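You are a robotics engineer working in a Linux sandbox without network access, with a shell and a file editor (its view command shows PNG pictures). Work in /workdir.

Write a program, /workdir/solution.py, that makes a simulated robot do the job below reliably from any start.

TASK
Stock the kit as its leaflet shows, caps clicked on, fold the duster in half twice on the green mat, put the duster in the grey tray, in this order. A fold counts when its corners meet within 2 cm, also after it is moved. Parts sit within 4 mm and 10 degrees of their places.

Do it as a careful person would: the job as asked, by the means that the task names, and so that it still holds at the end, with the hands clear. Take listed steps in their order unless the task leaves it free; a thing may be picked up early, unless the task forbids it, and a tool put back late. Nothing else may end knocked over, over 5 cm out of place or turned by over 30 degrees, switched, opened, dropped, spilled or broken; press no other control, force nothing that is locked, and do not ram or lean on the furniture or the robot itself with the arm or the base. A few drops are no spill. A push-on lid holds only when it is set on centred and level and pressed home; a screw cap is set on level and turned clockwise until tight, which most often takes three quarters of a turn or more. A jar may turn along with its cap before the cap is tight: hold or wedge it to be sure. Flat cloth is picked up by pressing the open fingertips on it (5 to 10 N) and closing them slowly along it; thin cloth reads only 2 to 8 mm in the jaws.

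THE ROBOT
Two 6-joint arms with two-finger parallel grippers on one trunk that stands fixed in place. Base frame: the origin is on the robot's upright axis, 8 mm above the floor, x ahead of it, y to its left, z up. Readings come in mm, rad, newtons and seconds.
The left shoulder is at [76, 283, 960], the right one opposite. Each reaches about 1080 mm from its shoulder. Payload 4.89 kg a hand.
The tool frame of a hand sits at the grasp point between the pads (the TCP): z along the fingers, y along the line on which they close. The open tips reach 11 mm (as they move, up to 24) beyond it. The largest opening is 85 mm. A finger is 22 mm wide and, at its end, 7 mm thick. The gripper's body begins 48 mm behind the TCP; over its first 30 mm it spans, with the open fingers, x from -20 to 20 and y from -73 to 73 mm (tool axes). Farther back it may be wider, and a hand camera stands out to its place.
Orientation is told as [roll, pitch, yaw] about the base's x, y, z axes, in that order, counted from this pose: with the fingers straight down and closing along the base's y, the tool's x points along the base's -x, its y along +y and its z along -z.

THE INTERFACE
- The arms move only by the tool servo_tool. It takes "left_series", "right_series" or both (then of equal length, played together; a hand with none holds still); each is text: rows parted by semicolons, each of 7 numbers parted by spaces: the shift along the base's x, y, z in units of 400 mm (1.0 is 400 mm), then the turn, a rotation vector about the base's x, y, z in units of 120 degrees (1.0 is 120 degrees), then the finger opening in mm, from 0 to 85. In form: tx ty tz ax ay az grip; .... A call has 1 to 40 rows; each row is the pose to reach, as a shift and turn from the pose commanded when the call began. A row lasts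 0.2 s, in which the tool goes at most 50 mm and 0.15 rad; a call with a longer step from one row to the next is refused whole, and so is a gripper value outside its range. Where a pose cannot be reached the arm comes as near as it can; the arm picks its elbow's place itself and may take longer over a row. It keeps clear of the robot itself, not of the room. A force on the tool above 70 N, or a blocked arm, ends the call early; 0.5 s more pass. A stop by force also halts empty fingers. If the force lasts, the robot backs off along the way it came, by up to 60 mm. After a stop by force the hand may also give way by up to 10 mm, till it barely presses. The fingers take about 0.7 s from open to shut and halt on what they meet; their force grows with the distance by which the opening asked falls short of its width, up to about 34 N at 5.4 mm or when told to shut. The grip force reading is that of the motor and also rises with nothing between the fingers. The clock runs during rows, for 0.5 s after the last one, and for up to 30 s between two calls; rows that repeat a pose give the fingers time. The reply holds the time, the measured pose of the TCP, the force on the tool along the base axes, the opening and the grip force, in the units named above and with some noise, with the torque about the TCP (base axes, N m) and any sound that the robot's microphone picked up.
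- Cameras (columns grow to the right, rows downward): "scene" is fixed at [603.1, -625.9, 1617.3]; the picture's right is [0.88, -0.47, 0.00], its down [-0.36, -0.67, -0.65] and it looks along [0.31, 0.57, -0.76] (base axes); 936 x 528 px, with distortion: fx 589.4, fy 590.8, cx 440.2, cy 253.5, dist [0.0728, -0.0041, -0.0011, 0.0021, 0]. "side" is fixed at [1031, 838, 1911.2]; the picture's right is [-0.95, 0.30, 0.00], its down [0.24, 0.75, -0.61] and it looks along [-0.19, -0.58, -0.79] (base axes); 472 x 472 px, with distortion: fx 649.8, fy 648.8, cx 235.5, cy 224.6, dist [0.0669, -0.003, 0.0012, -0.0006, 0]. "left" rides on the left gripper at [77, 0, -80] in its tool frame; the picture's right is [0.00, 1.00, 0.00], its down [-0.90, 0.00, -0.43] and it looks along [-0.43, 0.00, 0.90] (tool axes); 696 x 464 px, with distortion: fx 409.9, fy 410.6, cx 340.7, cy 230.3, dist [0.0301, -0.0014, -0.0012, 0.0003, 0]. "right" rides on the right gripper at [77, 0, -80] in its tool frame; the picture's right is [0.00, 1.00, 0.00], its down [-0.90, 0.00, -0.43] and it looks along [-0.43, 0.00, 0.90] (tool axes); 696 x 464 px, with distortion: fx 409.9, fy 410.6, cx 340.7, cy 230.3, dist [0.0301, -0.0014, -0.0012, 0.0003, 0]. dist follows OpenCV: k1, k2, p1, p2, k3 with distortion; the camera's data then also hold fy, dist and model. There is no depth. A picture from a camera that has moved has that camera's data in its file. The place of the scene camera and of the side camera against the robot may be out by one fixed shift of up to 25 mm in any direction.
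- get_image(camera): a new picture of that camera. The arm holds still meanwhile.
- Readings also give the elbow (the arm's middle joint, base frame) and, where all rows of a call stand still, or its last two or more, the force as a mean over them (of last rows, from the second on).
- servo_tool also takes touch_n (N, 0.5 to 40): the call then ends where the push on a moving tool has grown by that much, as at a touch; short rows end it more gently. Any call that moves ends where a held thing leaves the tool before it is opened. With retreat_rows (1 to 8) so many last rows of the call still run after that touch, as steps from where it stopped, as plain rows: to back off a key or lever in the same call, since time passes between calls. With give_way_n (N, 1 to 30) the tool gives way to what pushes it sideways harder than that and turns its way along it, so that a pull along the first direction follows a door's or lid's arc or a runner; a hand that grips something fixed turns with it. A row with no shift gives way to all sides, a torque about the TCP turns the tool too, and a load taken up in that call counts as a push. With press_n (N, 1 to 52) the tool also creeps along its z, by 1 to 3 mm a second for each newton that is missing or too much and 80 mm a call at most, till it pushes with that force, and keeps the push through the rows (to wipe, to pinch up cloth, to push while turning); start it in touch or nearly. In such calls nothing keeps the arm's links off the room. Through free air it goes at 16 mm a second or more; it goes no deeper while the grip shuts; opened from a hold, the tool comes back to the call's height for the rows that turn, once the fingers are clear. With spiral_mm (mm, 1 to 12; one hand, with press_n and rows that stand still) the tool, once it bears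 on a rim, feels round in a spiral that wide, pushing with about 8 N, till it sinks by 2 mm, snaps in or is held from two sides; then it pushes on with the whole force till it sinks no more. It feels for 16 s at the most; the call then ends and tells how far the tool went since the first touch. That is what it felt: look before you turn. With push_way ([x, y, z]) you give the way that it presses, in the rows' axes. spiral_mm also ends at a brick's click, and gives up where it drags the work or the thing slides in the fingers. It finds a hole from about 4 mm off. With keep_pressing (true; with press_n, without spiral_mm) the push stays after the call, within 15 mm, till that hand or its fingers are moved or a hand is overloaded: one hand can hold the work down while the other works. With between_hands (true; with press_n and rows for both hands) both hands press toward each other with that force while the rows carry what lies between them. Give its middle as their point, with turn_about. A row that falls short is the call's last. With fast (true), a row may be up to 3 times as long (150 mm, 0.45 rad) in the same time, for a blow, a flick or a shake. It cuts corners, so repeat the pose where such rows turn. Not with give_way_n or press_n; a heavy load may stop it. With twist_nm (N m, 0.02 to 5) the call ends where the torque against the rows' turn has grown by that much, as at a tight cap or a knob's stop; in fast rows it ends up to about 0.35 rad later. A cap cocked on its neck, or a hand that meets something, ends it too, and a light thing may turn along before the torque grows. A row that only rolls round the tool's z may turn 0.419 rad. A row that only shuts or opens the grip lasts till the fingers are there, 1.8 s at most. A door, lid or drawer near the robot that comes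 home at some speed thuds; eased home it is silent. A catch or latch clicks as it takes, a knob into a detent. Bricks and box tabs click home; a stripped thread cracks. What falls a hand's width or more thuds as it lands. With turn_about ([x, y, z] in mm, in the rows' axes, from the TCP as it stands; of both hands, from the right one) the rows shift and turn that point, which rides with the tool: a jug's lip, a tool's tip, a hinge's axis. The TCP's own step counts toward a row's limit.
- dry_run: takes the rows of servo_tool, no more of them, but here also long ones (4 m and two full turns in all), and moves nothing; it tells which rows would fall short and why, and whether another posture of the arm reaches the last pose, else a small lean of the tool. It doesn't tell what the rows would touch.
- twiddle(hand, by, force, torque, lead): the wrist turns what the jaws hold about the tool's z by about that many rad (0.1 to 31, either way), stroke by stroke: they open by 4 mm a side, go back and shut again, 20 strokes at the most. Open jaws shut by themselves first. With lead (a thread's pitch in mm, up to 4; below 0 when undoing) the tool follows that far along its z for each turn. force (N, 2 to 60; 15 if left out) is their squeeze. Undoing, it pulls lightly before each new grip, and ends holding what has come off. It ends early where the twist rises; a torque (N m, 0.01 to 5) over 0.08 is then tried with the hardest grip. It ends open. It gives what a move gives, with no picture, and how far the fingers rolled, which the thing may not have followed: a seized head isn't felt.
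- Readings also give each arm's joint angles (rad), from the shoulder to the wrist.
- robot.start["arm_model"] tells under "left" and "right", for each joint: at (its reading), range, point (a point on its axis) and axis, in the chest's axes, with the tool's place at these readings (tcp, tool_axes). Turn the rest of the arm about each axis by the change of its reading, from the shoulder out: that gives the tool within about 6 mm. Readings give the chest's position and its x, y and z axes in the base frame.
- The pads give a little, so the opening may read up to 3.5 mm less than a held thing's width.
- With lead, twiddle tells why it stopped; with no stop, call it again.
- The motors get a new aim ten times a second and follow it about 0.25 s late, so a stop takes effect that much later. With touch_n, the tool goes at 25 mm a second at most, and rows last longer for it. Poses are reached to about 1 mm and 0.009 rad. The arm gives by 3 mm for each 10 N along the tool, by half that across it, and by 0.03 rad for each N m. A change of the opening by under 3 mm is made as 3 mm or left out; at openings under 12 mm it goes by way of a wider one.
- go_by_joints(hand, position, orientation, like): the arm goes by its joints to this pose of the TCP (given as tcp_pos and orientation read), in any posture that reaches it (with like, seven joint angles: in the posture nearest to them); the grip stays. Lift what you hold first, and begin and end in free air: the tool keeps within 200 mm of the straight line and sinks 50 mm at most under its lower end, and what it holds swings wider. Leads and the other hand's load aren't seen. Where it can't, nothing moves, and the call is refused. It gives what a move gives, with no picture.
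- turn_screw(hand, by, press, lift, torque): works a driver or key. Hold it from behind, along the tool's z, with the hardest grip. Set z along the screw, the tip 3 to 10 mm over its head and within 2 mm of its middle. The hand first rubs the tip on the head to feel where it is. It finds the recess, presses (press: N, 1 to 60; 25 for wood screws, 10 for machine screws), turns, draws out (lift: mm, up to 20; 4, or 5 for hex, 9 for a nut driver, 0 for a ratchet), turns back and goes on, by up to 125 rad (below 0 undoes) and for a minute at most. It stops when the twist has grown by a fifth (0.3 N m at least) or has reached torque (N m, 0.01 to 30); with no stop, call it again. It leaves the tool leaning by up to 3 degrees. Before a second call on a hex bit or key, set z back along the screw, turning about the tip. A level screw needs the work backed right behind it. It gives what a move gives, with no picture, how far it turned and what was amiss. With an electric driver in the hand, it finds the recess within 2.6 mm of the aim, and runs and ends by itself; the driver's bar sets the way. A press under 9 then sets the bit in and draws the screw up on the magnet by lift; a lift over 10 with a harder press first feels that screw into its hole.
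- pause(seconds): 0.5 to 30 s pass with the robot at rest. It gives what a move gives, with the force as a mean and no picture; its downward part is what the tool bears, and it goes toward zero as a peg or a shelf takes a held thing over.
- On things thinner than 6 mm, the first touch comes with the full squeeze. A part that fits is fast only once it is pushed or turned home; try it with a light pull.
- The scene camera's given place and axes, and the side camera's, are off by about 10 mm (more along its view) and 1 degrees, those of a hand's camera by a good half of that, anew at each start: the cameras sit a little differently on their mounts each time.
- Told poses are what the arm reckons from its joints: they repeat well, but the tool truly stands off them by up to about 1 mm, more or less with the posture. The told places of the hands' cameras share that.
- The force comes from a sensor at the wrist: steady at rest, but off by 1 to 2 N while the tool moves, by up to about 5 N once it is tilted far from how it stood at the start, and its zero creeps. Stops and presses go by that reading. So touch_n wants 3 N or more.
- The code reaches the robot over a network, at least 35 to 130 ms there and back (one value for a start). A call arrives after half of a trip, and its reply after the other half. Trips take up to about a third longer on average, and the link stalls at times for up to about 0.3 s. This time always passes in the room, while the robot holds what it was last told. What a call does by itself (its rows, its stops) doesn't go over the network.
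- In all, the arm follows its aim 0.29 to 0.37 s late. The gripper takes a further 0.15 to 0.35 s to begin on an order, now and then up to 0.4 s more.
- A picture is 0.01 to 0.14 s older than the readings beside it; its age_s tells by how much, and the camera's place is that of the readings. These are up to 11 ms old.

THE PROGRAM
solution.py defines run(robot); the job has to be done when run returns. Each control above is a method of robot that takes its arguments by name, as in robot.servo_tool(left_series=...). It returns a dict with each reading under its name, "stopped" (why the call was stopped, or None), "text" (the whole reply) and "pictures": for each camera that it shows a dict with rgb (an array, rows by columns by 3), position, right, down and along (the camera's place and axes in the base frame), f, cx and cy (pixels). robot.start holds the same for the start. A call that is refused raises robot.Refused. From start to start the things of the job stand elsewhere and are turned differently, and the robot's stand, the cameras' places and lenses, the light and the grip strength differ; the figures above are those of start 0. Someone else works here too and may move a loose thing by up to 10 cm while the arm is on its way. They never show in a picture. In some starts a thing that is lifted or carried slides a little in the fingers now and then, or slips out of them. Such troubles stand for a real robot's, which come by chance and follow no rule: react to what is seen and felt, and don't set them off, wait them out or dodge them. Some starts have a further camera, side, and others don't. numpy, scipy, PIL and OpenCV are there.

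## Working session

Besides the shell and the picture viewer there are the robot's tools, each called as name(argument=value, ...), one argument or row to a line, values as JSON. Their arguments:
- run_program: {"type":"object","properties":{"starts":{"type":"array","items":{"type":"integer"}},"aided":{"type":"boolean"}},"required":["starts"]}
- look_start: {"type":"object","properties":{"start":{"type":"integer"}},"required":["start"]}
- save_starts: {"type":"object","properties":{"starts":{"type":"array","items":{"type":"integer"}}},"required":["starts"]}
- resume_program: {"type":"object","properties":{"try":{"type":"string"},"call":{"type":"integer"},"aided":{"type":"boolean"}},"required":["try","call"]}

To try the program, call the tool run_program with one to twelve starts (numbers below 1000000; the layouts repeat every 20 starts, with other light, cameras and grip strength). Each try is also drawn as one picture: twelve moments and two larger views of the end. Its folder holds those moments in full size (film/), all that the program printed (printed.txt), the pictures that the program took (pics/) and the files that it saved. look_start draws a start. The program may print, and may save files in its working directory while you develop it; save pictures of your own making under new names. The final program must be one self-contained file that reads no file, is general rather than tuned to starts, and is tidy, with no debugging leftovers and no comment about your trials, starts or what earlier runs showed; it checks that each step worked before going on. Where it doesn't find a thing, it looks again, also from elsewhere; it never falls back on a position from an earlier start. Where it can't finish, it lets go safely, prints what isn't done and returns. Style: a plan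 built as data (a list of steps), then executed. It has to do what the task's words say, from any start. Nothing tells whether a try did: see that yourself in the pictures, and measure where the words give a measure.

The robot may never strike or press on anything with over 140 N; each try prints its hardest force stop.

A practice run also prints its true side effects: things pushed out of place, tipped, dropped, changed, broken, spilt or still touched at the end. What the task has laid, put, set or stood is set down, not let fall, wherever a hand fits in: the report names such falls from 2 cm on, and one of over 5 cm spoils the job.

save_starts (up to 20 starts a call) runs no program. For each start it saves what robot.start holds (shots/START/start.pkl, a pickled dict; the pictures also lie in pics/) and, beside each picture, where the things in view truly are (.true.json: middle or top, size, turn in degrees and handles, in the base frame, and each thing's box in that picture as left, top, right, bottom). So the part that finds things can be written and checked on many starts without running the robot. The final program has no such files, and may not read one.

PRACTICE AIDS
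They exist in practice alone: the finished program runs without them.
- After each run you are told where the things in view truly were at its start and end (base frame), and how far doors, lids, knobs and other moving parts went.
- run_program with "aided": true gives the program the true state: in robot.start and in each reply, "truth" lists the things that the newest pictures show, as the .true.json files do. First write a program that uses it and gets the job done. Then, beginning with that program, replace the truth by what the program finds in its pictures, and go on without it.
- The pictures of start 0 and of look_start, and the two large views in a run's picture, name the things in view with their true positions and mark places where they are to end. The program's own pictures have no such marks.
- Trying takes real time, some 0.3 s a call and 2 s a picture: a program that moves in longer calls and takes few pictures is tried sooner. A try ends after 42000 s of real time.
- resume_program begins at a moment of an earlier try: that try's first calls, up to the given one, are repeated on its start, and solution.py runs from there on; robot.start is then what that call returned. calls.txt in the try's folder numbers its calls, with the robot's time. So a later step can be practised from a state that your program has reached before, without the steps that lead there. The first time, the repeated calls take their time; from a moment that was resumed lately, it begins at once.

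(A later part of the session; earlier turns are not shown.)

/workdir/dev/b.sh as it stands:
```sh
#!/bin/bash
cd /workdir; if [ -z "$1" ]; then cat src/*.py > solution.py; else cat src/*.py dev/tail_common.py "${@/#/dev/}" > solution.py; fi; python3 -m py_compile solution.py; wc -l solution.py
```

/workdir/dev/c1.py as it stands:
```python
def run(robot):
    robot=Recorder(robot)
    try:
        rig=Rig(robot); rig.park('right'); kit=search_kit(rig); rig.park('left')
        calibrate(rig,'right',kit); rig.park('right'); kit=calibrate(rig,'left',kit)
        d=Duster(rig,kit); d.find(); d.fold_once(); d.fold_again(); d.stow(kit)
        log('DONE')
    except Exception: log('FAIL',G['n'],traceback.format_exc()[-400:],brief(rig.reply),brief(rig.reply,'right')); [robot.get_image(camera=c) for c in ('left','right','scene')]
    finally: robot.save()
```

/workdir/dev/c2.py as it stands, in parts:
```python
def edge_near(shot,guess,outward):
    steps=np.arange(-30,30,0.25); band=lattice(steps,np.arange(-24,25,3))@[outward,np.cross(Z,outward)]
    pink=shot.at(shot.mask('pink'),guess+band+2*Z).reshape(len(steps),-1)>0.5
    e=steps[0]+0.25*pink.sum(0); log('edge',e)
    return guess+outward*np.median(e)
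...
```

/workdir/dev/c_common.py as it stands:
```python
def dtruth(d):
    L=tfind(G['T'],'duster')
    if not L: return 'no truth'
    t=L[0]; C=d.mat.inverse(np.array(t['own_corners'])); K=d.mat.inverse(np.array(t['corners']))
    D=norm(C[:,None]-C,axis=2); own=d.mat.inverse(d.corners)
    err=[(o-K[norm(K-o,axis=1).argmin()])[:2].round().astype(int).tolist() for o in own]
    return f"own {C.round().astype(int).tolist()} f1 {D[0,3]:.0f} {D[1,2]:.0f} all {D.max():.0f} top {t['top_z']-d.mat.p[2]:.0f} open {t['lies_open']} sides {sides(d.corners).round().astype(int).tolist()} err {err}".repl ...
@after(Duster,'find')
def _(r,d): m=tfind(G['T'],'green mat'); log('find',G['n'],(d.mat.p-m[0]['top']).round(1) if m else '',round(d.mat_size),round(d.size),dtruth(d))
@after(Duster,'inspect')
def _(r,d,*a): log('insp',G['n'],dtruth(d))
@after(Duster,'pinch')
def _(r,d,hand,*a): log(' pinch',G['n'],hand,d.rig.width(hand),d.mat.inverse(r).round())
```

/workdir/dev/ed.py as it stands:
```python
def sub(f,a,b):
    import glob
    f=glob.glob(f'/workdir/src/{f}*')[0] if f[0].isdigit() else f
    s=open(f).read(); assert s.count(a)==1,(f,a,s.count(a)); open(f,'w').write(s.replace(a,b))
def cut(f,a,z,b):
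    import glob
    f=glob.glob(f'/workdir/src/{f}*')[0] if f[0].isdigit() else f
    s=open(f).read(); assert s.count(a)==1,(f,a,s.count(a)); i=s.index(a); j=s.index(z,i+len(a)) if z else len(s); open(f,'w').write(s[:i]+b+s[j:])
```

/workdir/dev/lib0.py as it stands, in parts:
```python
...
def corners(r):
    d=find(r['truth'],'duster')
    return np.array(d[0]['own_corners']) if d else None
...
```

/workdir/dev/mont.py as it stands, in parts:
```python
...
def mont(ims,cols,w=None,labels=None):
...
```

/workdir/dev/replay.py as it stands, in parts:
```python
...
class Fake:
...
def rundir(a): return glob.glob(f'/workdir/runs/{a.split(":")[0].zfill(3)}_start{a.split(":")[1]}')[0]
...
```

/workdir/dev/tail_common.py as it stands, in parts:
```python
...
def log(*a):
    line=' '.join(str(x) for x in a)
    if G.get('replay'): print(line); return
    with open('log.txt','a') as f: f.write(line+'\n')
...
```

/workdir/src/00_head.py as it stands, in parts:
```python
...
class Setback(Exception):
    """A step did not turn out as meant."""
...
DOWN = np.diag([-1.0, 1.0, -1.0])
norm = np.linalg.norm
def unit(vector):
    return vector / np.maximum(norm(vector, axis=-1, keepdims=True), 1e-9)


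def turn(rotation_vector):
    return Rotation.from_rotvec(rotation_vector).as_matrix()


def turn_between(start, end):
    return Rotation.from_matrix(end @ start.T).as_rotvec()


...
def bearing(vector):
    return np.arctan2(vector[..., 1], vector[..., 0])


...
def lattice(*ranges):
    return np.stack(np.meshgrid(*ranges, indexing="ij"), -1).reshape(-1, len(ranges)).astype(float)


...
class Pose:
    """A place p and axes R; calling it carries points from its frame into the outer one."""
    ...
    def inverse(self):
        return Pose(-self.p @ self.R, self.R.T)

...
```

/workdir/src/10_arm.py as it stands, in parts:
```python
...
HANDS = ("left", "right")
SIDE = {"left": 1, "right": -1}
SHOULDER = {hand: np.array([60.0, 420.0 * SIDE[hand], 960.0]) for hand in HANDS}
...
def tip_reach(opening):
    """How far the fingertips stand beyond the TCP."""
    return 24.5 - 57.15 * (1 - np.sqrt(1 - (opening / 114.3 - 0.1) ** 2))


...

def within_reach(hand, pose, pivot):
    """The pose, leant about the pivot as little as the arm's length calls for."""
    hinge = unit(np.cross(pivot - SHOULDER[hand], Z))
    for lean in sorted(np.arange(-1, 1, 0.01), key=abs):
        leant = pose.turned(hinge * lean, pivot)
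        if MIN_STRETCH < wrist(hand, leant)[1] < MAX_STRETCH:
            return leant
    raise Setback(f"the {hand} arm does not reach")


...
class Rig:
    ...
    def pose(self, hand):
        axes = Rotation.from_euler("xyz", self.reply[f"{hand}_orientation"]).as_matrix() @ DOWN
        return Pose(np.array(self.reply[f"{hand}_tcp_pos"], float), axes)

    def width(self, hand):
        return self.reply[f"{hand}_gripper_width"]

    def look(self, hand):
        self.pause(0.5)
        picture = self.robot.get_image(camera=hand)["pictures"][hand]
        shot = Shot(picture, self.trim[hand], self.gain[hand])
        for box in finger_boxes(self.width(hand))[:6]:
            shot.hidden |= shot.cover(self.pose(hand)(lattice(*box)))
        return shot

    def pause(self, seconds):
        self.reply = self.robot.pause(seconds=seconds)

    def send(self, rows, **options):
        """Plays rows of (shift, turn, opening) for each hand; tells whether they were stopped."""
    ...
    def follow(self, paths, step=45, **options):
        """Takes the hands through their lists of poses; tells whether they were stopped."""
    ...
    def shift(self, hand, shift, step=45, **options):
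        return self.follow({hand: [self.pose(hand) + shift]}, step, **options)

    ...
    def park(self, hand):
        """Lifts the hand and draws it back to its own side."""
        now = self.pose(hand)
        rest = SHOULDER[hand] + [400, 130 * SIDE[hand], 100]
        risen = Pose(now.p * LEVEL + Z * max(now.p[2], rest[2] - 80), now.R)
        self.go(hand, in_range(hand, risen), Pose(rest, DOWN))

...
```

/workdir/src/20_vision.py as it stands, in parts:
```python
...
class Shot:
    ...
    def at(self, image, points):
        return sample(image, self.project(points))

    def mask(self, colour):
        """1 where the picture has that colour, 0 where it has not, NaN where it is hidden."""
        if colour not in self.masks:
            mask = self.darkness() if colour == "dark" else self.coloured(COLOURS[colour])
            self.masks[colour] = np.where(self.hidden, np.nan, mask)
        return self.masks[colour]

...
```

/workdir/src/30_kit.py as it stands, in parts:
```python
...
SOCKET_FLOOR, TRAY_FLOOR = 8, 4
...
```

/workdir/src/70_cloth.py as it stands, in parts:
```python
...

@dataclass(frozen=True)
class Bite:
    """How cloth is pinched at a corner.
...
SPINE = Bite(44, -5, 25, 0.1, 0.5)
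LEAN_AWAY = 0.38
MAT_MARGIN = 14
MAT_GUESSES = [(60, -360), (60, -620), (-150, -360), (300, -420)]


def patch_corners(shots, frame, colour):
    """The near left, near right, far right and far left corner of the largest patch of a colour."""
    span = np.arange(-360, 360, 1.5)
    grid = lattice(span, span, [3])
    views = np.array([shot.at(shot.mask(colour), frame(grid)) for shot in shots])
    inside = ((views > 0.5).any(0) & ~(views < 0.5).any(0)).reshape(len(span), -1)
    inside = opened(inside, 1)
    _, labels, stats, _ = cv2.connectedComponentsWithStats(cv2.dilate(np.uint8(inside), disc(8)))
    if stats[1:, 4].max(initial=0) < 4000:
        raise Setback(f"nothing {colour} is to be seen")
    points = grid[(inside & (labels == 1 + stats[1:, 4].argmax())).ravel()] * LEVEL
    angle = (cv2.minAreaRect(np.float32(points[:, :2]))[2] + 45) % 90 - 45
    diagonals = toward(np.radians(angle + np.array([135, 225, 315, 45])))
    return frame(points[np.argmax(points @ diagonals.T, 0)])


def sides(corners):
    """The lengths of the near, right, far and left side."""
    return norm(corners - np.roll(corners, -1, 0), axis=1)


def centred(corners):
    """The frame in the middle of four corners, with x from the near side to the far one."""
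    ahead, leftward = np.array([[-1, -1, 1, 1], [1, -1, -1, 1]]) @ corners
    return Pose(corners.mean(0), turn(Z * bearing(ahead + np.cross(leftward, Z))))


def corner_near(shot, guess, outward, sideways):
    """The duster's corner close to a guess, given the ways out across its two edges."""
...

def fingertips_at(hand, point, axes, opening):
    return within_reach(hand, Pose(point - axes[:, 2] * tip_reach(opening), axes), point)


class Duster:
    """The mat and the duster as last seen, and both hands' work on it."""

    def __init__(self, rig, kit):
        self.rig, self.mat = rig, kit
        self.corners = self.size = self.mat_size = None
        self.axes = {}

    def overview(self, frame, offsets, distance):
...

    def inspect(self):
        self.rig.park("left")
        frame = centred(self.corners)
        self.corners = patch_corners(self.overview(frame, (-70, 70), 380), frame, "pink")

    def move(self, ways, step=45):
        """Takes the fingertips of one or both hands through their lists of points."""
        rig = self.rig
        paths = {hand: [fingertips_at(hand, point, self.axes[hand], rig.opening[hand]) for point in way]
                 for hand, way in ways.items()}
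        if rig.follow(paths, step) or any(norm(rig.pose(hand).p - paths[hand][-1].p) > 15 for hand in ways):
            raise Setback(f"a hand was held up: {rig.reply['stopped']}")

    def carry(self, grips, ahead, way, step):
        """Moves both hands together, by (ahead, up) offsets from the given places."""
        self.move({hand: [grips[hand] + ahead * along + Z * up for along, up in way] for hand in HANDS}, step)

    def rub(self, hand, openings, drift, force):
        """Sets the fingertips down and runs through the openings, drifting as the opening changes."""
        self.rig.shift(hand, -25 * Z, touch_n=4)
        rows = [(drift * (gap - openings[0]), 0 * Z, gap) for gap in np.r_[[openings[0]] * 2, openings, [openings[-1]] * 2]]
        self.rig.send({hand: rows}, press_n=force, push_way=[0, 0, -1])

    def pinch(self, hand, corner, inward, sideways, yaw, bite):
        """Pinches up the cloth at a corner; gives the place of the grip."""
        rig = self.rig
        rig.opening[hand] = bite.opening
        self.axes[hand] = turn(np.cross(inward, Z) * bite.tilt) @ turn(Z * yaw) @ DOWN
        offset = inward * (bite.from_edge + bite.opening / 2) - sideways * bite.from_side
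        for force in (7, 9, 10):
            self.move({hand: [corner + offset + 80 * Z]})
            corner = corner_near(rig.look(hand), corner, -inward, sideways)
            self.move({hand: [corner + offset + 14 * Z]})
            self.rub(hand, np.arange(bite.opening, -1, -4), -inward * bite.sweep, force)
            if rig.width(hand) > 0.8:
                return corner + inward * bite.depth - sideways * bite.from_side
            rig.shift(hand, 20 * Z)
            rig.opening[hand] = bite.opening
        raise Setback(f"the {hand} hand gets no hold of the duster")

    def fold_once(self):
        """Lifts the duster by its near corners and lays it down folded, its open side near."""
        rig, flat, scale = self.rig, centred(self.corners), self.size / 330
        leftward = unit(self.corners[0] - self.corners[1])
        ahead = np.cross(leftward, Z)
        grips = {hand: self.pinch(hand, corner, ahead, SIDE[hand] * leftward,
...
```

View /tmp/m.png

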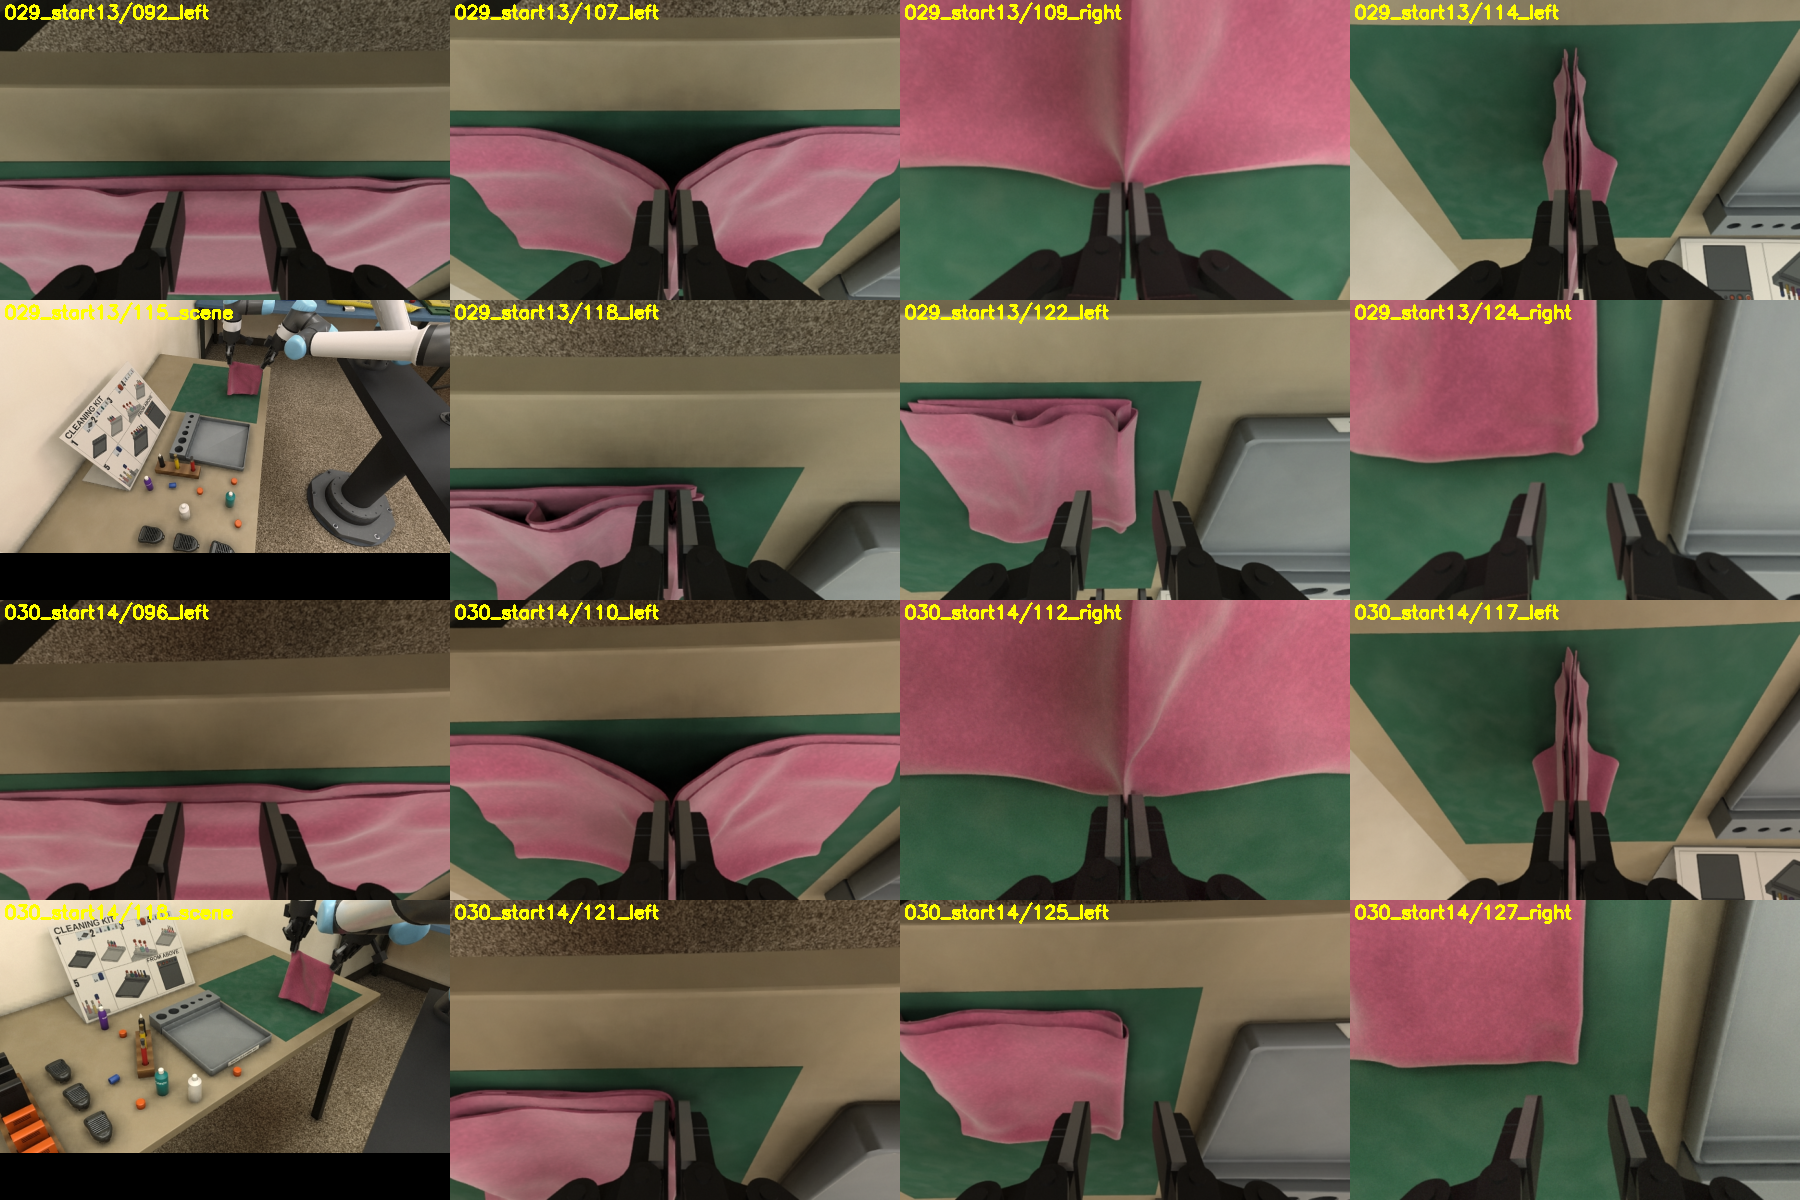

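```bash
cd /workdir/dev && python3 - <<'E'
from ed import *
sub('10','''def within_reach(hand, pose, pivot):
    """The pose, leant about the pivot as little as the arm's length calls for."""
    hinge = unit(np.cross(pivot - SHOULDER[hand], Z))
''','''def within_reach(hand, pose, pivot, hinge=None):
    """The pose, leant about the pivot as little as the arm's length calls for."""
    hinge = unit(np.cross(pivot - SHOULDER[hand], Z)) if hinge is None else hinge
''')
cut('70','@dataclass(frozen=True)\nclass Bite','def patch_corners','''LEAN_AWAY = 0.38
MAT_MARGIN = 14
MAT_GUESSES = [(60, -360), (60, -620), (-150, -360), (300, -420)]
CLOTH_IN_JAWS = 0.8


''')
cut('70','def fingertips_at','class Duster','''def edge_near(shot, guess, outward):
    """The point of the duster's edge that is next to a guess."""
    steps = np.arange(-30, 30, 0.25)
    band = lattice(steps, np.arange(-24, 25, 3)) @ [outward, np.cross(Z, outward)]
    pink = shot.at(shot.mask("pink"), guess + band + 2 * Z).reshape(len(steps), -1) > 0.5
    offset = np.median([steps[line].max(initial=steps[0]) for line in pink.T])
    if abs(offset) > 24:
        raise Setback("the duster's edge is not where it should be")
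    return guess + outward * offset


def tool_at(hand, tips, opening, hinge=None):
    """The tool's pose for a pose of the fingertips."""
    return within_reach(hand, tips + -tips.axis * tip_reach(opening), tips.p, hinge)


def course(frame, *offsets):
    """Copies of a frame, shifted by (ahead, up) offsets."""
    return [frame + frame.R @ [ahead, 0, up] for ahead, up in offsets]


''')
cut('70','    def move(self, ways',None,'''    def move(self, ways, step=45):
        """Takes the fingertips of one or both hands through their lists of poses."""
        rig = self.rig
        paths = {hand: [tool_at(hand, tips, rig.opening[hand]) for tips in ways[hand]] for hand in ways}
        stopped = rig.follow(paths, step)
        if stopped or max(norm(rig.pose(hand).p - paths[hand][-1].p) for hand in ways) > 15:
            raise Setback(f"a hand was held up: {rig.reply['stopped']}")

    def look_from(self, hand, tips):
        self.move({hand: [tips]})
        return self.rig.look(hand)

    def rub(self, hand, openings, drift, force):
        """Sets the fingertips on the cloth and goes through the openings, drifting meanwhile."""
        self.rig.shift(hand, -25 * Z, touch_n=4)
        shares = np.pad(np.linspace(0, 1, len(openings)), 2, "edge")
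        rows = [(drift * share, 0 * Z, gap) for share, gap in zip(shares, np.pad(openings, 2, "edge"))]
        self.rig.send({hand: rows}, press_n=force, push_way=[0, 0, -1])

    def pinch(self, hand, tips, drift=0 * Z):
        """Pinches up cloth from the present opening; gives the fingertips' pose that holds it."""
        rig, opening = self.rig, self.rig.opening[hand]
        for force in (7, 9, 10):
            self.move({hand: [tips + 16 * Z]})
            self.rub(hand, np.arange(opening, -1, -4), drift, force)
            if rig.width(hand) > CLOTH_IN_JAWS:
                return tips + drift
            rig.shift(hand, 25 * Z)
            rig.grip(hand, opening)
        raise Setback(f"the {hand} hand gets no hold of the duster")

    def couple(self, left, right):
        """Ties both hands to the frame midway between their tips, with y toward the left hand."""
        frame = Pose((left.p + right.p) / 2, turn(Z * (bearing(left.p - right.p) - np.pi / 2)))
        self.grips = {"left": frame.inverse @ left + Y, "right": frame.inverse @ right + -Y}
        return frame

    def carry(self, frames, step):
        self.move({hand: [frame @ grip for frame in frames] for hand, grip in self.grips.items()}, step)
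        if min(map(self.rig.width, HANDS)) < CLOTH_IN_JAWS:
            raise Setback("the duster has slipped out")

    def leave(self, frame, opening):
        """Opens both hands, then lifts and parts them."""
        self.rig.opening = dict.fromkeys(HANDS, opening)
        self.move({hand: [frame @ grip] * 3 + [frame @ (grip + 70 * Z), frame @ (grip + [0, 50 * SIDE[hand], 150])]
                   for hand, grip in self.grips.items()}, 30)

    def fold_once(self):
        """Lifts the duster by its near corners and lays it down folded, its open side near."""
        rig, tips, scale = self.rig, {}, self.size / 322
        leftward = unit(self.corners[0] - self.corners[1])
        ahead = np.cross(leftward, Z)
        for hand, corner in zip(HANDS, self.corners):
            rig.opening[hand], outward = 40, SIDE[hand] * leftward
            inset = Pose(28 * ahead - 12 * outward, turn(Z * bearing(-outward)) @ DOWN)
            corner = corner_near(self.look_from(hand, inset + corner + 80 * Z), corner, -ahead, outward)
            tips[hand] = self.pinch(hand, inset + corner)
        border = self.mat_size / 2 - MAT_MARGIN
        edge = self.mat + self.mat.R @ [-border, border - self.size / 2, 0]
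        self.carry([self.couple(**tips) + 70 * Z, *course(edge, *scale * np.array([(88, 245), (88, 308), (-7, 308)]))], 30)
        rig.pause(2)
        self.carry(course(edge, *scale * np.array([(-7, 283), (22, 263), (149, 141), (120, 107), (61, 44)])), 15)
        ahead, leftward, _ = edge.R.T
        below = [corner_near(rig.look(hand), edge(self.grips[hand].p + 12 * SIDE[hand] * Y), -ahead,
                             SIDE[hand] * leftward) for hand in HANDS]
        edge = Pose(np.mean(below, 0), turn(Z * (bearing(below[0] - below[1]) - np.pi / 2)))
        self.carry(course(edge, (P1 - 10, 22), (P1 - 9, 15), (P1, 8)), 8)
        for hand in HANDS:
            self.rub(hand, [0, 0, 0, *range(12, 45, 4)], -22 * ahead, 4)
        self.leave(*course(edge, (P1 - 22, 6)), 44)
        self.inspect(edge + ahead * self.size / 4)

    def take_middle(self):
        """Pinches both layers of the once folded duster half way along its two long sides."""
        rig, strip = self.rig, centred(self.corners)
        (ahead, leftward, _), upright = strip.R.T, strip.R @ DOWN
        near, far = self.corners.reshape(2, 2, 3).mean(1) - P2 * leftward
        rig.park("right")
        rig.opening = dict.fromkeys(HANDS, 36)
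        leant = tool_at("left", Pose(near + 35 * ahead, turn(-leftward * LEAN_AWAY) @ upright), 36, leftward).R
        self.move({"left": [Pose(near + 18 * ahead + up * Z, leant) for up in (70, 18)]})
        self.rub("left", [36] * 6, P3 * ahead, 4)
        rig.shift("left", 25 * Z)
        shot = self.look_from("left", Pose(near + 40 * ahead + 60 * Z, turn(leftward * 0.15) @ upright))
        left = self.pinch("left", Pose(edge_near(shot, near, -ahead) + 11 * ahead, leant))
        self.move({"left": [left + 5 * Z]})
        shot = self.look_from("right", Pose(far + 40 * ahead + 70 * Z, upright))
        return self.couple(left, self.pinch("right", Pose(edge_near(shot, far, ahead) - 9 * ahead, upright)))

    def fold_again(self):
        """Lifts the duster by its middle, so that it hangs double, and draws it flat onto the mat."""
        spine, hang = self.take_middle(), self.size / 2 - 12
        self.carry([spine + 50 * Z], 12)
        self.rig.look("left")
        self.carry(course(spine, (0, hang + 20), (-25, hang + 20)), 12)
        self.lay(spine + spine.R @ X * -25, hang, 25)
        self.inspect(spine + spine.R @ X * self.size / 4)

    def lay(self, frame, hang, drag):
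        """Lets the hanging duster down at a frame and draws it out along x, so that it lies taut."""
        self.rig.pause(1)
        slope = hang * np.array([(0, 1), (0.07, 0.93), (0.28, 0.81), (0.72, 0.42), (1, 0.16)])
        self.carry(course(frame, *slope, (hang + drag, 12)), 10)
        self.leave(*course(frame, (hang + drag + 6, 12)), 30)

    def take_spine(self):
        """Sweeps the spine of the twice folded duster up into both hands."""
        rig, tips, square = self.rig, {}, centred(self.corners)
        (ahead, leftward, _), upright = square.R.T, square.R @ DOWN
        rig.park("right")
        for hand, corner in zip(HANDS, self.corners[[0, 3]]):
            rig.opening[hand], outward = 44, -SIDE[hand] * ahead
            inset = Pose(-17 * leftward - 25 * outward, turn(-ahead * 0.1) @ upright)
            corner = corner_near(self.look_from(hand, inset + corner + 80 * Z), corner, leftward, outward)
            grip = self.pinch(hand, inset + corner, -22 * leftward).p
            tips[hand] = Pose(grip, turn(-leftward * LEAN_AWAY * (hand == "left")) @ upright)
            self.move({hand: [tips[hand] + 8 * Z]})
        return self.couple(**tips)

    def stow(self, kit):
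        """Lifts the folded duster by its spine, turns it to face the robot and lays it in the tray."""
        spine, hang = self.take_spine(), self.size / 2 - 35
        self.carry(course(spine, (-5, 30), (-50, 90), (-60, hang + 35)), 12)
        landing = kit + kit.R @ [-93, 0, TRAY_FLOOR]
        start, spin = spine(-60 * X), turn_between(spine.R, kit.R)
        self.carry([Pose(start + (landing.p - start) * share + Z * (hang + 55), turn(spin * share) @ spine.R)
                    for share in np.linspace(0, 1, 20)] + [landing + Z * (hang + 12)], 25)
        self.lay(landing, hang, 18)
        self.inspect(kit)


P1, P2, P3 = 42, 6, 10


''')
sub('70','''    def inspect(self):
        self.rig.park("left")
        frame = centred(self.corners)
''','''    def inspect(self, frame):
        self.rig.park("left")
''')
sub('70','self.axes = {}','self.grips = {}')
sub('c_common.py','d.mat.inverse(r).round()','d.mat.inverse(r.p).round()')
E
cat > show.sh <<'E'
#!/bin/bash
# show.sh RUN [grep pattern]
for d in /workdir/runs/$1*; do echo == $(basename $d); grep -vE '^ +(File|~|\^)|^cal|^find' $d/log.txt | grep -E "${2:-.}" | sed 's/ err .*//' | cut -c1-${3:-200}; done
E
chmod +x show.sh; ./b.sh c_common.py c1.py
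```

```text
1492 solution.py
```

run_program(
  starts=[5,15,18,13,27,10],
  aided=true,
)

```text
start 5: the program ran to its end; ended at 277 s after 122 calls; force stops 0; side effects: kit cloth is still touched; picture: runs/031_start5/film.png
truly, at the start (base frame, mm): contact cleaner bottle middle [393.0, 719.0, 774.0], turned 56.0 degrees; screen cleaner bottle middle [656.0, 662.0, 774.0], turned -172.0 degrees; swab tube middle [569.0, 651.0, 774.0], turned 145.0 degrees; soft brush middle [552.0, 573.0, 792.0], turned -75.0 degrees; brass brush middle [610.0, 588.0, 792.0], turned -75.0 degrees; contact pen middle [668.0, 604.0, 789.0], turned -75.0 degrees; bottle cap middle [373.0, 446.0, 743.0], turned 172.0 degrees; bottle cap middle [611.0, 733.0, 743.0], turned 28.0 degrees; bottle cap middle [478.0, 615.0, 743.0], turned -98.0 degrees; pen cap middle [445.0, 561.0, 743.0], turned 56.0 degrees; duster middle [699.0, 55.0, 736.0], its own corners [[478.0, 130.0, 736.0], [616.0, -167.0, 735.0], [915.0, -14.0, 735.0], [786.0, 258.0, 735.0]], 97% lying open; green mat top [690.0, 63.0, 734.0], turned -76.0 degrees; grey tray top [542.0, 397.0, 738.0], turned -76.0 degrees; brush holder middle [610.0, 588.0, 748.0], turned -75.0 degrees; cleaning kit middle [574.0, 405.0, 754.0], turned -76.0 degrees; small microphone middle [357.0, 779.0, 749.0], turned -79.0 degrees
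truly, at the end (base frame, mm): contact cleaner bottle middle [393.0, 719.0, 774.0], turned 56.0 degrees; screen cleaner bottle middle [656.0, 662.0, 774.0], turned -172.0 degrees; swab tube middle [569.0, 651.0, 774.0], turned 145.0 degrees; soft brush middle [552.0, 573.0, 792.0], turned -75.0 degrees; brass brush middle [610.0, 588.0, 792.0], turned -75.0 degrees; contact pen middle [668.0, 604.0, 789.0], turned -75.0 degrees; bottle cap middle [373.0, 446.0, 743.0], turned 172.0 degrees; bottle cap middle [611.0, 733.0, 743.0], turned 28.0 degrees; bottle cap middle [478.0, 615.0, 743.0], turned -98.0 degrees; pen cap middle [445.0, 561.0, 743.0], turned 56.0 degrees; duster middle [554.0, 132.0, 742.0], its own corners [[478.0, 43.0, 735.0], [517.0, 41.0, 737.0], [516.0, 41.0, 747.0], [514.0, 47.0, 747.0]], 25% lying open; green mat top [690.0, 63.0, 734.0], turned -76.0 degrees; grey tray top [542.0, 397.0, 738.0], turned -76.0 degrees; cleaning kit middle [574.0, 405.0, 754.0], turned -76.0 degrees

start 15: the program ran to its end; ended at 201 s after 90 calls; force stops 0; side effects: kit cloth is still touched; picture: runs/031_start15/film.png
truly, at the start (base frame, mm): contact cleaner bottle middle [660.0, 254.0, 767.0], turned -4.0 degrees; screen cleaner bottle middle [595.0, 168.0, 767.0], turned -52.0 degrees; swab tube middle [739.0, 215.0, 767.0], turned 67.0 degrees; soft brush middle [807.0, 264.0, 785.0], turned -89.0 degrees; brass brush middle [867.0, 266.0, 785.0], turned -89.0 degrees; contact pen middle [927.0, 267.0, 782.0], turned -89.0 degrees; bottle cap middle [644.0, 346.0, 736.0], turned 113.0 degrees; bottle cap middle [711.0, 392.0, 736.0], turned 151.0 degrees; bottle cap middle [785.0, 397.0, 736.0], turned -122.0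 degrees; pen cap middle [999.0, 341.0, 736.0], turned -83.0 degrees; duster middle [907.0, -286.0, 729.0], its own corners [[698.0, -183.0, 729.0], [795.0, -496.0, 728.0], [1112.0, -384.0, 728.0], [1020.0, -97.0, 728.0]], 96% lying open; green mat top [896.0, -303.0, 727.0], turned -82.0 degrees; grey tray top [780.0, 44.0, 731.0], turned -82.0 degrees; small microphone middle [632.0, 442.0, 742.0], turned -85.0 degrees; spare battery pack middle [600.0, 559.0, 770.0], turned -82.0 degrees; cleaning kit middle [812.0, 49.0, 747.0], turned -82.0 degrees
truly, at the end (base frame, mm): contact cleaner bottle middle [660.0, 254.0, 767.0], turned -4.0 degrees; screen cleaner bottle middle [595.0, 168.0, 767.0], turned -52.0 degrees; swab tube middle [739.0, 215.0, 767.0], turned 67.0 degrees; soft brush middle [807.0, 264.0, 785.0], turned -89.0 degrees; brass brush middle [867.0, 266.0, 785.0], turned -89.0 degrees; contact pen middle [927.0, 267.0, 782.0], turned -89.0 degrees; bottle cap middle [644.0, 346.0, 736.0], turned 113.0 degrees; bottle cap middle [711.0, 392.0, 736.0], turned 151.0 degrees; bottle cap middle [785.0, 397.0, 736.0], turned -122.0 degrees; pen cap middle [999.0, 341.0, 736.0], turned -83.0 degrees; duster middle [770.0, -218.0, 736.0], its own corners [[728.0, -300.0, 728.0], [710.0, -306.0, 730.0], [694.0, -305.0, 728.0], [707.0, -307.0, 728.0]], 24% lying open; green mat top [896.0, -303.0, 727.0], turned -82.0 degrees; grey tray top [780.0, 44.0, 731.0], turned -82.0 degrees; cleaning kit middle [812.0, 49.0, 747.0], turned -82.0 degrees; brush holder middle [867.0, 266.0, 741.0], turned -89.0 degrees

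start 18: the program ran to its end; ended at 219 s after 107 calls; force stops 0; side effects: kit cloth is still touched; picture: runs/031_start18/film.png
truly, at the start (base frame, mm): contact cleaner bottle middle [480.0, 579.0, 784.0], turned 156.0 degrees; screen cleaner bottle middle [450.0, 515.0, 784.0], turned 2.0 degrees; swab tube middle [609.0, 621.0, 784.0], turned -115.0 degrees; soft brush middle [535.0, 520.0, 802.0], turned -93.0 degrees; brass brush middle [595.0, 517.0, 802.0], turned -93.0 degrees; contact pen middle [655.0, 514.0, 799.0], turned -93.0 degrees; bottle cap middle [356.0, 443.0, 753.0], turned 29.0 degrees; bottle cap middle [484.0, 643.0, 753.0], turned -59.0 degrees; bottle cap middle [719.0, 586.0, 753.0], turned 130.0 degrees; pen cap middle [746.0, 483.0, 753.0], turned 56.0 degrees; duster middle [649.0, -11.0, 746.0], its own corners [[436.0, 83.0, 746.0], [546.0, -225.0, 745.0], [858.0, -100.0, 745.0], [755.0, 183.0, 745.0]], 96% lying open; green mat top [645.0, -25.0, 744.0], turned -81.0 degrees; grey tray top [522.0, 319.0, 748.0], turned -81.0 degrees; brush holder middle [595.0, 517.0, 758.0], turned -93.0 degrees; small microphone middle [475.0, 732.0, 759.0], turned -79.0 degrees; small microphone middle [586.0, 751.0, 759.0], turned -77.0 degrees
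truly, at the end (base frame, mm): contact cleaner bottle middle [480.0, 579.0, 784.0], turned 156.0 degrees; screen cleaner bottle middle [450.0, 515.0, 784.0], turned 2.0 degrees; swab tube middle [609.0, 621.0, 784.0], turned -115.0 degrees; soft brush middle [535.0, 520.0, 802.0], turned -93.0 degrees; brass brush middle [595.0, 517.0, 802.0], turned -93.0 degrees; contact pen middle [655.0, 514.0, 799.0], turned -93.0 degrees; bottle cap middle [356.0, 443.0, 753.0], turned 29.0 degrees; bottle cap middle [484.0, 643.0, 753.0], turned -59.0 degrees; bottle cap middle [719.0, 586.0, 753.0], turned 130.0 degrees; pen cap middle [746.0, 483.0, 753.0], turned 56.0 degrees; duster middle [515.0, 59.0, 753.0], its own corners [[477.0, -14.0, 751.0], [480.0, -32.0, 772.0], [475.0, -23.0, 752.0], [474.0, -19.0, 750.0]], 24% lying open; green mat top [645.0, -25.0, 744.0], turned -81.0 degrees; grey tray top [522.0, 319.0, 748.0], turned -81.0 degrees; cleaning kit middle [553.0, 325.0, 764.0], turned -81.0 degrees

start 13: the program ran to its end; ended at 227 s after 107 calls; force stops 0; side effects: kit cloth is still touched; picture: runs/031_start13/film.png
truly, at the start (base frame, mm): contact cleaner bottle middle [957.0, 414.0, 766.0], turned 115.0 degrees; screen cleaner bottle middle [807.0, 367.0, 766.0], turned -23.0 degrees; swab tube middle [1098.0, 319.0, 766.0], turned -154.0 degrees; soft brush middle [945.0, 252.0, 784.0], turned -97.0 degrees; brass brush middle [1004.0, 245.0, 784.0], turned -97.0 degrees; contact pen middle [1064.0, 237.0, 781.0], turned -97.0 degrees; bottle cap middle [914.0, 328.0, 735.0], turned 20.0 degrees; bottle cap middle [781.0, 437.0, 735.0], turned 105.0 degrees; bottle cap middle [789.0, 284.0, 735.0],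 turned -23.0 degrees; pen cap middle [1016.0, 309.0, 735.0], turned -173.0 degrees; duster middle [845.0, -266.0, 728.0], its own corners [[677.0, -105.0, 728.0], [675.0, -432.0, 727.0], [1011.0, -421.0, 728.0], [1010.0, -119.0, 727.0]], 97% lying open; green mat top [846.0, -266.0, 727.0], turned -100.0 degrees; grey tray top [846.0, 100.0, 730.0], turned -100.0 degrees; small microphone middle [831.0, 525.0, 741.0], turned -103.0 degrees; spare battery pack middle [837.0, 645.0, 769.0], turned -100.0 degrees
truly, at the end (base frame, mm): contact cleaner bottle middle [957.0, 414.0, 766.0], turned 115.0 degrees; screen cleaner bottle middle [807.0, 367.0, 766.0], turned -23.0 degrees; swab tube middle [1098.0, 319.0, 766.0], turned -154.0 degrees; soft brush middle [945.0, 252.0, 784.0], turned -97.0 degrees; brass brush middle [1004.0, 245.0, 784.0], turned -97.0 degrees; contact pen middle [1064.0, 237.0, 781.0], turned -97.0 degrees; bottle cap middle [914.0, 328.0, 735.0], turned 20.0 degrees; bottle cap middle [781.0, 437.0, 735.0], turned 105.0 degrees; bottle cap middle [789.0, 284.0, 735.0], turned -23.0 degrees; pen cap middle [1016.0, 309.0, 735.0], turned -173.0 degrees; duster middle [755.0, -147.0, 736.0], its own corners [[683.0, -212.0, 727.0], [693.0, -226.0, 741.0], [693.0, -215.0, 728.0], [671.0, -214.0, 730.0]], 24% lying open; green mat top [846.0, -266.0, 727.0], turned -100.0 degrees; grey tray top [846.0, 100.0, 730.0], turned -100.0 degrees; cleaning kit middle [877.0, 94.0, 746.0], turned -100.0 degrees

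start 27: the program ran to its end; ended at 96 s after 51 calls; force stops 0; side effects: kit cloth is still touched; picture: runs/031_start27/film.png
truly, at the start (base frame, mm): contact cleaner bottle middle [684.0, 344.0, 781.0], turned -180.0 degrees; screen cleaner bottle middle [877.0, 428.0, 781.0], turned -48.0 degrees; swab tube middle [793.0, 368.0, 781.0], turned 138.0 degrees; soft brush middle [706.0, 282.0, 799.0], turned -99.0 degrees; brass brush middle [765.0, 273.0, 799.0], turned -99.0 degrees; contact pen middle [824.0, 263.0, 796.0], turned -99.0 degrees; bottle cap middle [630.0, 354.0, 750.0], turned 55.0 degrees; bottle cap middle [723.0, 391.0, 750.0], turned -125.0 degrees; bottle cap middle [550.0, 418.0, 750.0], turned -56.0 degrees; pen cap middle [858.0, 322.0, 750.0], turned -59.0 degrees; duster middle [606.0, -241.0, 743.0], its own corners [[437.0, -81.0, 743.0], [438.0, -408.0, 742.0], [773.0, -394.0, 742.0], [770.0, -93.0, 742.0]], 97% lying open; green mat top [604.0, -227.0, 741.0], turned -99.0 degrees; grey tray top [598.0, 139.0, 745.0], turned -99.0 degrees; small microphone middle [577.0, 563.0, 756.0], turned -102.0 degrees; small microphone middle [687.0, 545.0, 756.0], turned -97.0 degrees; brush holder middle [765.0, 273.0, 755.0], turned -99.0 degrees
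truly, at the end (base frame, mm): contact cleaner bottle middle [684.0, 344.0, 781.0], turned -180.0 degrees; screen cleaner bottle middle [877.0, 428.0, 781.0], turned -48.0 degrees; swab tube middle [793.0, 368.0, 781.0], turned 138.0 degrees; soft brush middle [706.0, 282.0, 799.0], turned -99.0 degrees; brass brush middle [765.0, 273.0, 799.0], turned -99.0 degrees; contact pen middle [824.0, 263.0, 796.0], turned -99.0 degrees; bottle cap middle [630.0, 354.0, 750.0], turned 55.0 degrees; bottle cap middle [723.0, 391.0, 750.0], turned -125.0 degrees; bottle cap middle [550.0, 418.0, 750.0], turned -56.0 degrees; pen cap middle [858.0, 322.0, 750.0], turned -59.0 degrees; duster middle [470.0, -173.0, 751.0], its own corners [[498.0, -11.0, 771.0], [445.0, -335.0, 772.0], [384.0, -323.0, 743.0], [433.0, -5.0, 743.0]], 51% lying open; green mat top [604.0, -227.0, 741.0], turned -99.0 degrees; grey tray top [598.0, 139.0, 745.0], turned -99.0 degrees; cleaning kit middle [630.0, 133.0, 761.0], turned -99.0 degrees; brush holder middle [765.0, 273.0, 755.0], turned -99.0 degrees

start 10: the program ran to its end; ended at 218 s after 107 calls; force stops 0; side effects: kit cloth is still touched; picture: runs/031_start10/film.png
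truly, at the start (base frame, mm): contact cleaner bottle middle [713.0, 219.0, 785.0], turned 66.0 degrees; screen cleaner bottle middle [917.0, 216.0, 785.0], turned -80.0 degrees; swab tube middle [872.0, 149.0, 785.0], turned -129.0 degrees; soft brush middle [765.0, 110.0, 803.0], turned -106.0 degrees; brass brush middle [823.0, 93.0, 803.0], turned -106.0 degrees; contact pen middle [880.0, 76.0, 800.0], turned -106.0 degrees; bottle cap middle [650.0, 214.0, 754.0], turned 172.0 degrees; bottle cap middle [638.0, 115.0, 754.0], turned -44.0 degrees; bottle cap middle [586.0, 118.0, 754.0], turned -67.0 degrees; pen cap middle [565.0, -3.0, 754.0], turned 73.0 degrees; duster middle [700.0, -451.0, 747.0], its own corners [[545.0, -277.0, 747.0], [518.0, -603.0, 746.0], [853.0, -618.0, 746.0], [876.0, -317.0, 746.0]], 96% lying open; green mat top [695.0, -442.0, 745.0], turned -102.0 degrees; grey tray top [708.0, -77.0, 749.0], turned -102.0 degrees; cleaning kit middle [739.0, -84.0, 765.0], turned -102.0 degrees; small microphone middle [708.0, 348.0, 760.0], turned -105.0 degrees; brush holder middle [823.0, 93.0, 759.0], turned -106.0 degrees
truly, at the end (base frame, mm): contact cleaner bottle middle [713.0, 219.0, 785.0], turned 66.0 degrees; screen cleaner bottle middle [917.0, 216.0, 785.0], turned -80.0 degrees; swab tube middle [872.0, 149.0, 785.0], turned -129.0 degrees; soft brush middle [765.0, 110.0, 803.0], turned -106.0 degrees; brass brush middle [823.0, 93.0, 803.0], turned -106.0 degrees; contact pen middle [880.0, 76.0, 800.0], turned -106.0 degrees; bottle cap middle [650.0, 214.0, 754.0], turned 172.0 degrees; bottle cap middle [638.0, 115.0, 754.0], turned -44.0 degrees; bottle cap middle [586.0, 118.0, 754.0], turned -67.0 degrees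; pen cap middle [565.0, -3.0, 754.0], turned 73.0 degrees; duster middle [608.0, -319.0, 750.0], its own corners [[519.0, -377.0, 746.0], [540.0, -386.0, 776.0], [542.0, -384.0, 750.0], [544.0, -383.0, 747.0]], 25% lying open; green mat top [695.0, -442.0, 745.0], turned -102.0 degrees; grey tray top [708.0, -77.0, 749.0], turned -102.0 degrees; cleaning kit middle [739.0, -84.0, 765.0], turned -102.0 degrees
```

```bash
cd /workdir && ls runs | tail -1; dev/show.sh 031
```

```text
031_start5
== 031_start10
 pinch 37 left 2.7 [-150.  121.    0.]
 pinch 43 right 2.4 [-112. -179.    0.]
insp 63 own [[-193,198,3],[-194,-131,3],[-190,-132,1],[-192,195,1]] f1 4 5 all 330 top 11 open 0.5 sides [329,162,341,161]
 pinch 74 left 3.3 [-186.   28.    0.]
 pinch 81 right 6.9 [-38.  25.   0.]
insp 95 own [[-187,27,1],[-189,22,6],[-195,25,4],[-194,26,3]] f1 7 7 all 10 top 17 open 0.26 sides [167,164,168,164]
 pinch 102 left 6.9 [-157.   47.    0.]
FAIL 104 lf.look_from(hand, inset + corner + 80 * Z), corner, leftward, outward)
    self.move({hand: [tips]})
    raise Setback(f"a hand was held up: {rig.reply['stopped']}")
<run_path>.Setback: a hand was held up: None
 t=217.1 p=[544.2, -364.7, 773.7] F=[-3.2, -2.0, 4.3] w=6.3 gf=14.0  t=217.1 p=[475.7, -495.3, 1022.7] F=[-0.9, -0.4, 0.0] w=44.4 gf=0.0 
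== 031_start13
 pinch 37 left 2.8 [-163.  122.    0.]
 pinch 43 right 2.8 [-110. -176.    0.]
insp 63 own [[-190,197,4],[-194,-132,3],[-193,-132,1],[-193,193,1]] f1 6 2 all 329 top 12 open 0.5 sides [327,162,345,159]
 pinch 74 left 4.5 [-185.   27.    0.]
 pinch 81 right 2.1 [-42.  24.   0.]
insp 95 own [[-167,24,1],[-175,17,4],[-193,22,2],[-188,23,1]] f1 21 19 all 26 top 31 open 0.24 sides [156,153,165,162]
 pinch 102 left 3.1 [-156.   42.    0.]
FAIL 104 lf.look_from(hand, inset + corner + 80 * Z), corner, leftward, outward)
    self.move({hand: [tips]})
    raise Setback(f"a hand was held up: {rig.reply['stopped']}")
<run_path>.Setback: a hand was held up: None
 t=226.3 p=[693.9, -203.6, 756.1] F=[-2.3, -2.1, 4.7] w=3.1 gf=30.6  t=226.3 p=[574.4, -320.5, 947.0] F=[0.3, -0.2, 0.5] w=44.4 gf=0.1 
== 031_start15
 pinch 37 left 2.7 [-149.  139.    0.]
 pinch 43 right 4.1 [-102. -161.    0.]
insp 63 own [[-194,198,4],[-189,-132,3],[-192,-128,2],[-193,192,2]] f1 6 4 all 330 top 13 open 0.5 sides [330,161,345,162]
 pinch 74 left 2.7 [-185.   29.    0.]
 pinch 81 right 6.5 [-39.  26.   0.]
FAIL 87 
    self.lay(spine + spine.R @ X * -25, hang, 25)
    self.carry(course(frame, *slope, (hang + drag, 12)), 10)
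    raise Setback("the duster has slipped out")
<run_path>.Setback: the duster has slipped out
 t=200.2 p=[674.7, -155.5, 758.7] F=[1.5, -0.3, 3.4] w=0.0 gf=36.9  t=200.2 p=[835.6, -135.0, 765.5] F=[-0.3, -5.6, 6.2] w=1.9 gf=37.6 
== 031_start18
 pinch 37 left 2.3 [-159.  133.    0.]
 pinch 43 right 2.3 [-104. -165.    0.]
insp 63 own [[-191,197,3],[-194,-131,3],[-191,-131,1],[-195,193,1]] f1 6 4 all 329 top 16 open 0.5 sides [327,162,342,158]
     ! 74 stopped in row 8 (left hand): the held thing left the tool; the commanded pose is now the measured one
 pinch 74 left 14.5 [-185.   27.    0.]
 pinch 81 right 6.3 [-44.  25.   0.]
insp 95 own [[-191,35,1],[-198,29,5],[-201,29,3],[-200,29,1]] f1 11 4 all 12 top 27 open 0.25 sides [164,162,167,161]
 pinch 102 left 6.3 [-165.   51.    0.]
FAIL 104 lf.look_from(hand, inset + corner + 80 * Z), corner, leftward, outward)
    self.move({hand: [tips]})
    raise Setback(f"a hand was held up: {rig.reply['stopped']}")
<run_path>.Setback: a hand was held up: None
 t=218.3 p=[476.3, -11.3, 775.6] F=[1.6, -0.5, 10.0] w=6.3 gf=19.5  t=218.3 p=[445.3, -193.5, 944.1] F=[-0.3, 0.2, 0.1] w=43.9 gf=0.1 
== 031_start27
 pinch 37 left 3.7 [-156.  111.    0.]
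 pinch 43 right 2.3 [-107. -189.    0.]
FAIL 48 ahead,
                         SIDE[hand] * leftward) for hand in HANDS]
    raise Setback("the duster's corner is not where it should be")
<run_path>.Setback: the duster's corner is not where it should be
 t=95.7 p=[502.2, -24.5, 809.2] F=[0.3, 0.2, 0.8] w=2.3 gf=30.8  t=95.7 p=[451.9, -326.3, 809.8] F=[1.2, -0.4, 0.2] w=2.3 gf=30.9 
== 031_start5
 pinch 37 left 2.4 [-160.  109.    0.]
 pinch 43 right 2.4 [-100. -188.    0.]
insp 63 own [[-197,199,3],[-193,-131,3],[-192,-131,1],[-194,197,1]] f1 5 2 all 329 top 11 open 0.5 sides [326,161,345,162]
     ! 80 stopped in row 1 (left hand): the held thing left the tool; the commanded pose is now the measured one
 pinch 84 left 3.2 [-187.   27.    0.]
     ! 92 stopped in row 1 (right hand): the held thing left the tool; the commanded pose is now the measured one
 pinch 96 right 6.8 [-38.  26.   0.]
insp 110 own [[-212,33,1],[-171,21,7],[-192,22,4],[-207,27,2]] f1 8 21 all 44 top 28 open 0.26 sides [185,138,162,161]
 pinch 117 left 2.7 [-173.   46.    0.]
FAIL 119 lf.look_from(hand, inset + corner + 80 * Z), corner, leftward, outward)
    self.move({hand: [tips]})
    raise Setback(f"a hand was held up: {rig.reply['stopped']}")
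<run_path>.Setback: a hand was held up: None
 t=276.1 p=[512.5, 55.7, 765.4] F=[-4.1, -3.6, 8.0] w=2.7 gf=20.3  t=276.1 p=[472.1, -109.3, 923.8] F=[-0.3, -0.7, -0.3] w=44.0 gf=0.1 
```

```bash
cd /workdir && cat > dev/pics.py <<'E'
"""pics.py COLS WIDTH RUN:START:from-to ... -> /tmp/m.png of the pictures taken in those calls"""
import sys; from replay import *
ims=[];labs=[]
for job in sys.argv[3:]:
    f=Fake(rundir(job))
    for rng in job.split(':')[2].split(','):
        a,b=(list(map(int,rng.split('-')))*2)[:2]
        for n in sorted(f.ids):
            if a<=n<=b:
                for c,p in f.get(n)['pictures'].items(): ims.append(p['rgb'][...,::-1]); labs.append(f"{job.split(':')[1]}:{n} {c[0]}")
cv2.imwrite('/tmp/m.png',mont(ims,int(sys.argv[1]),int(sys.argv[2]),labs))
E
cd dev; python3 pics.py 5 360 31:27:47-50 31:13:70-95 31:15:70-90 31:5:70-110
```

```text
(no output)
```

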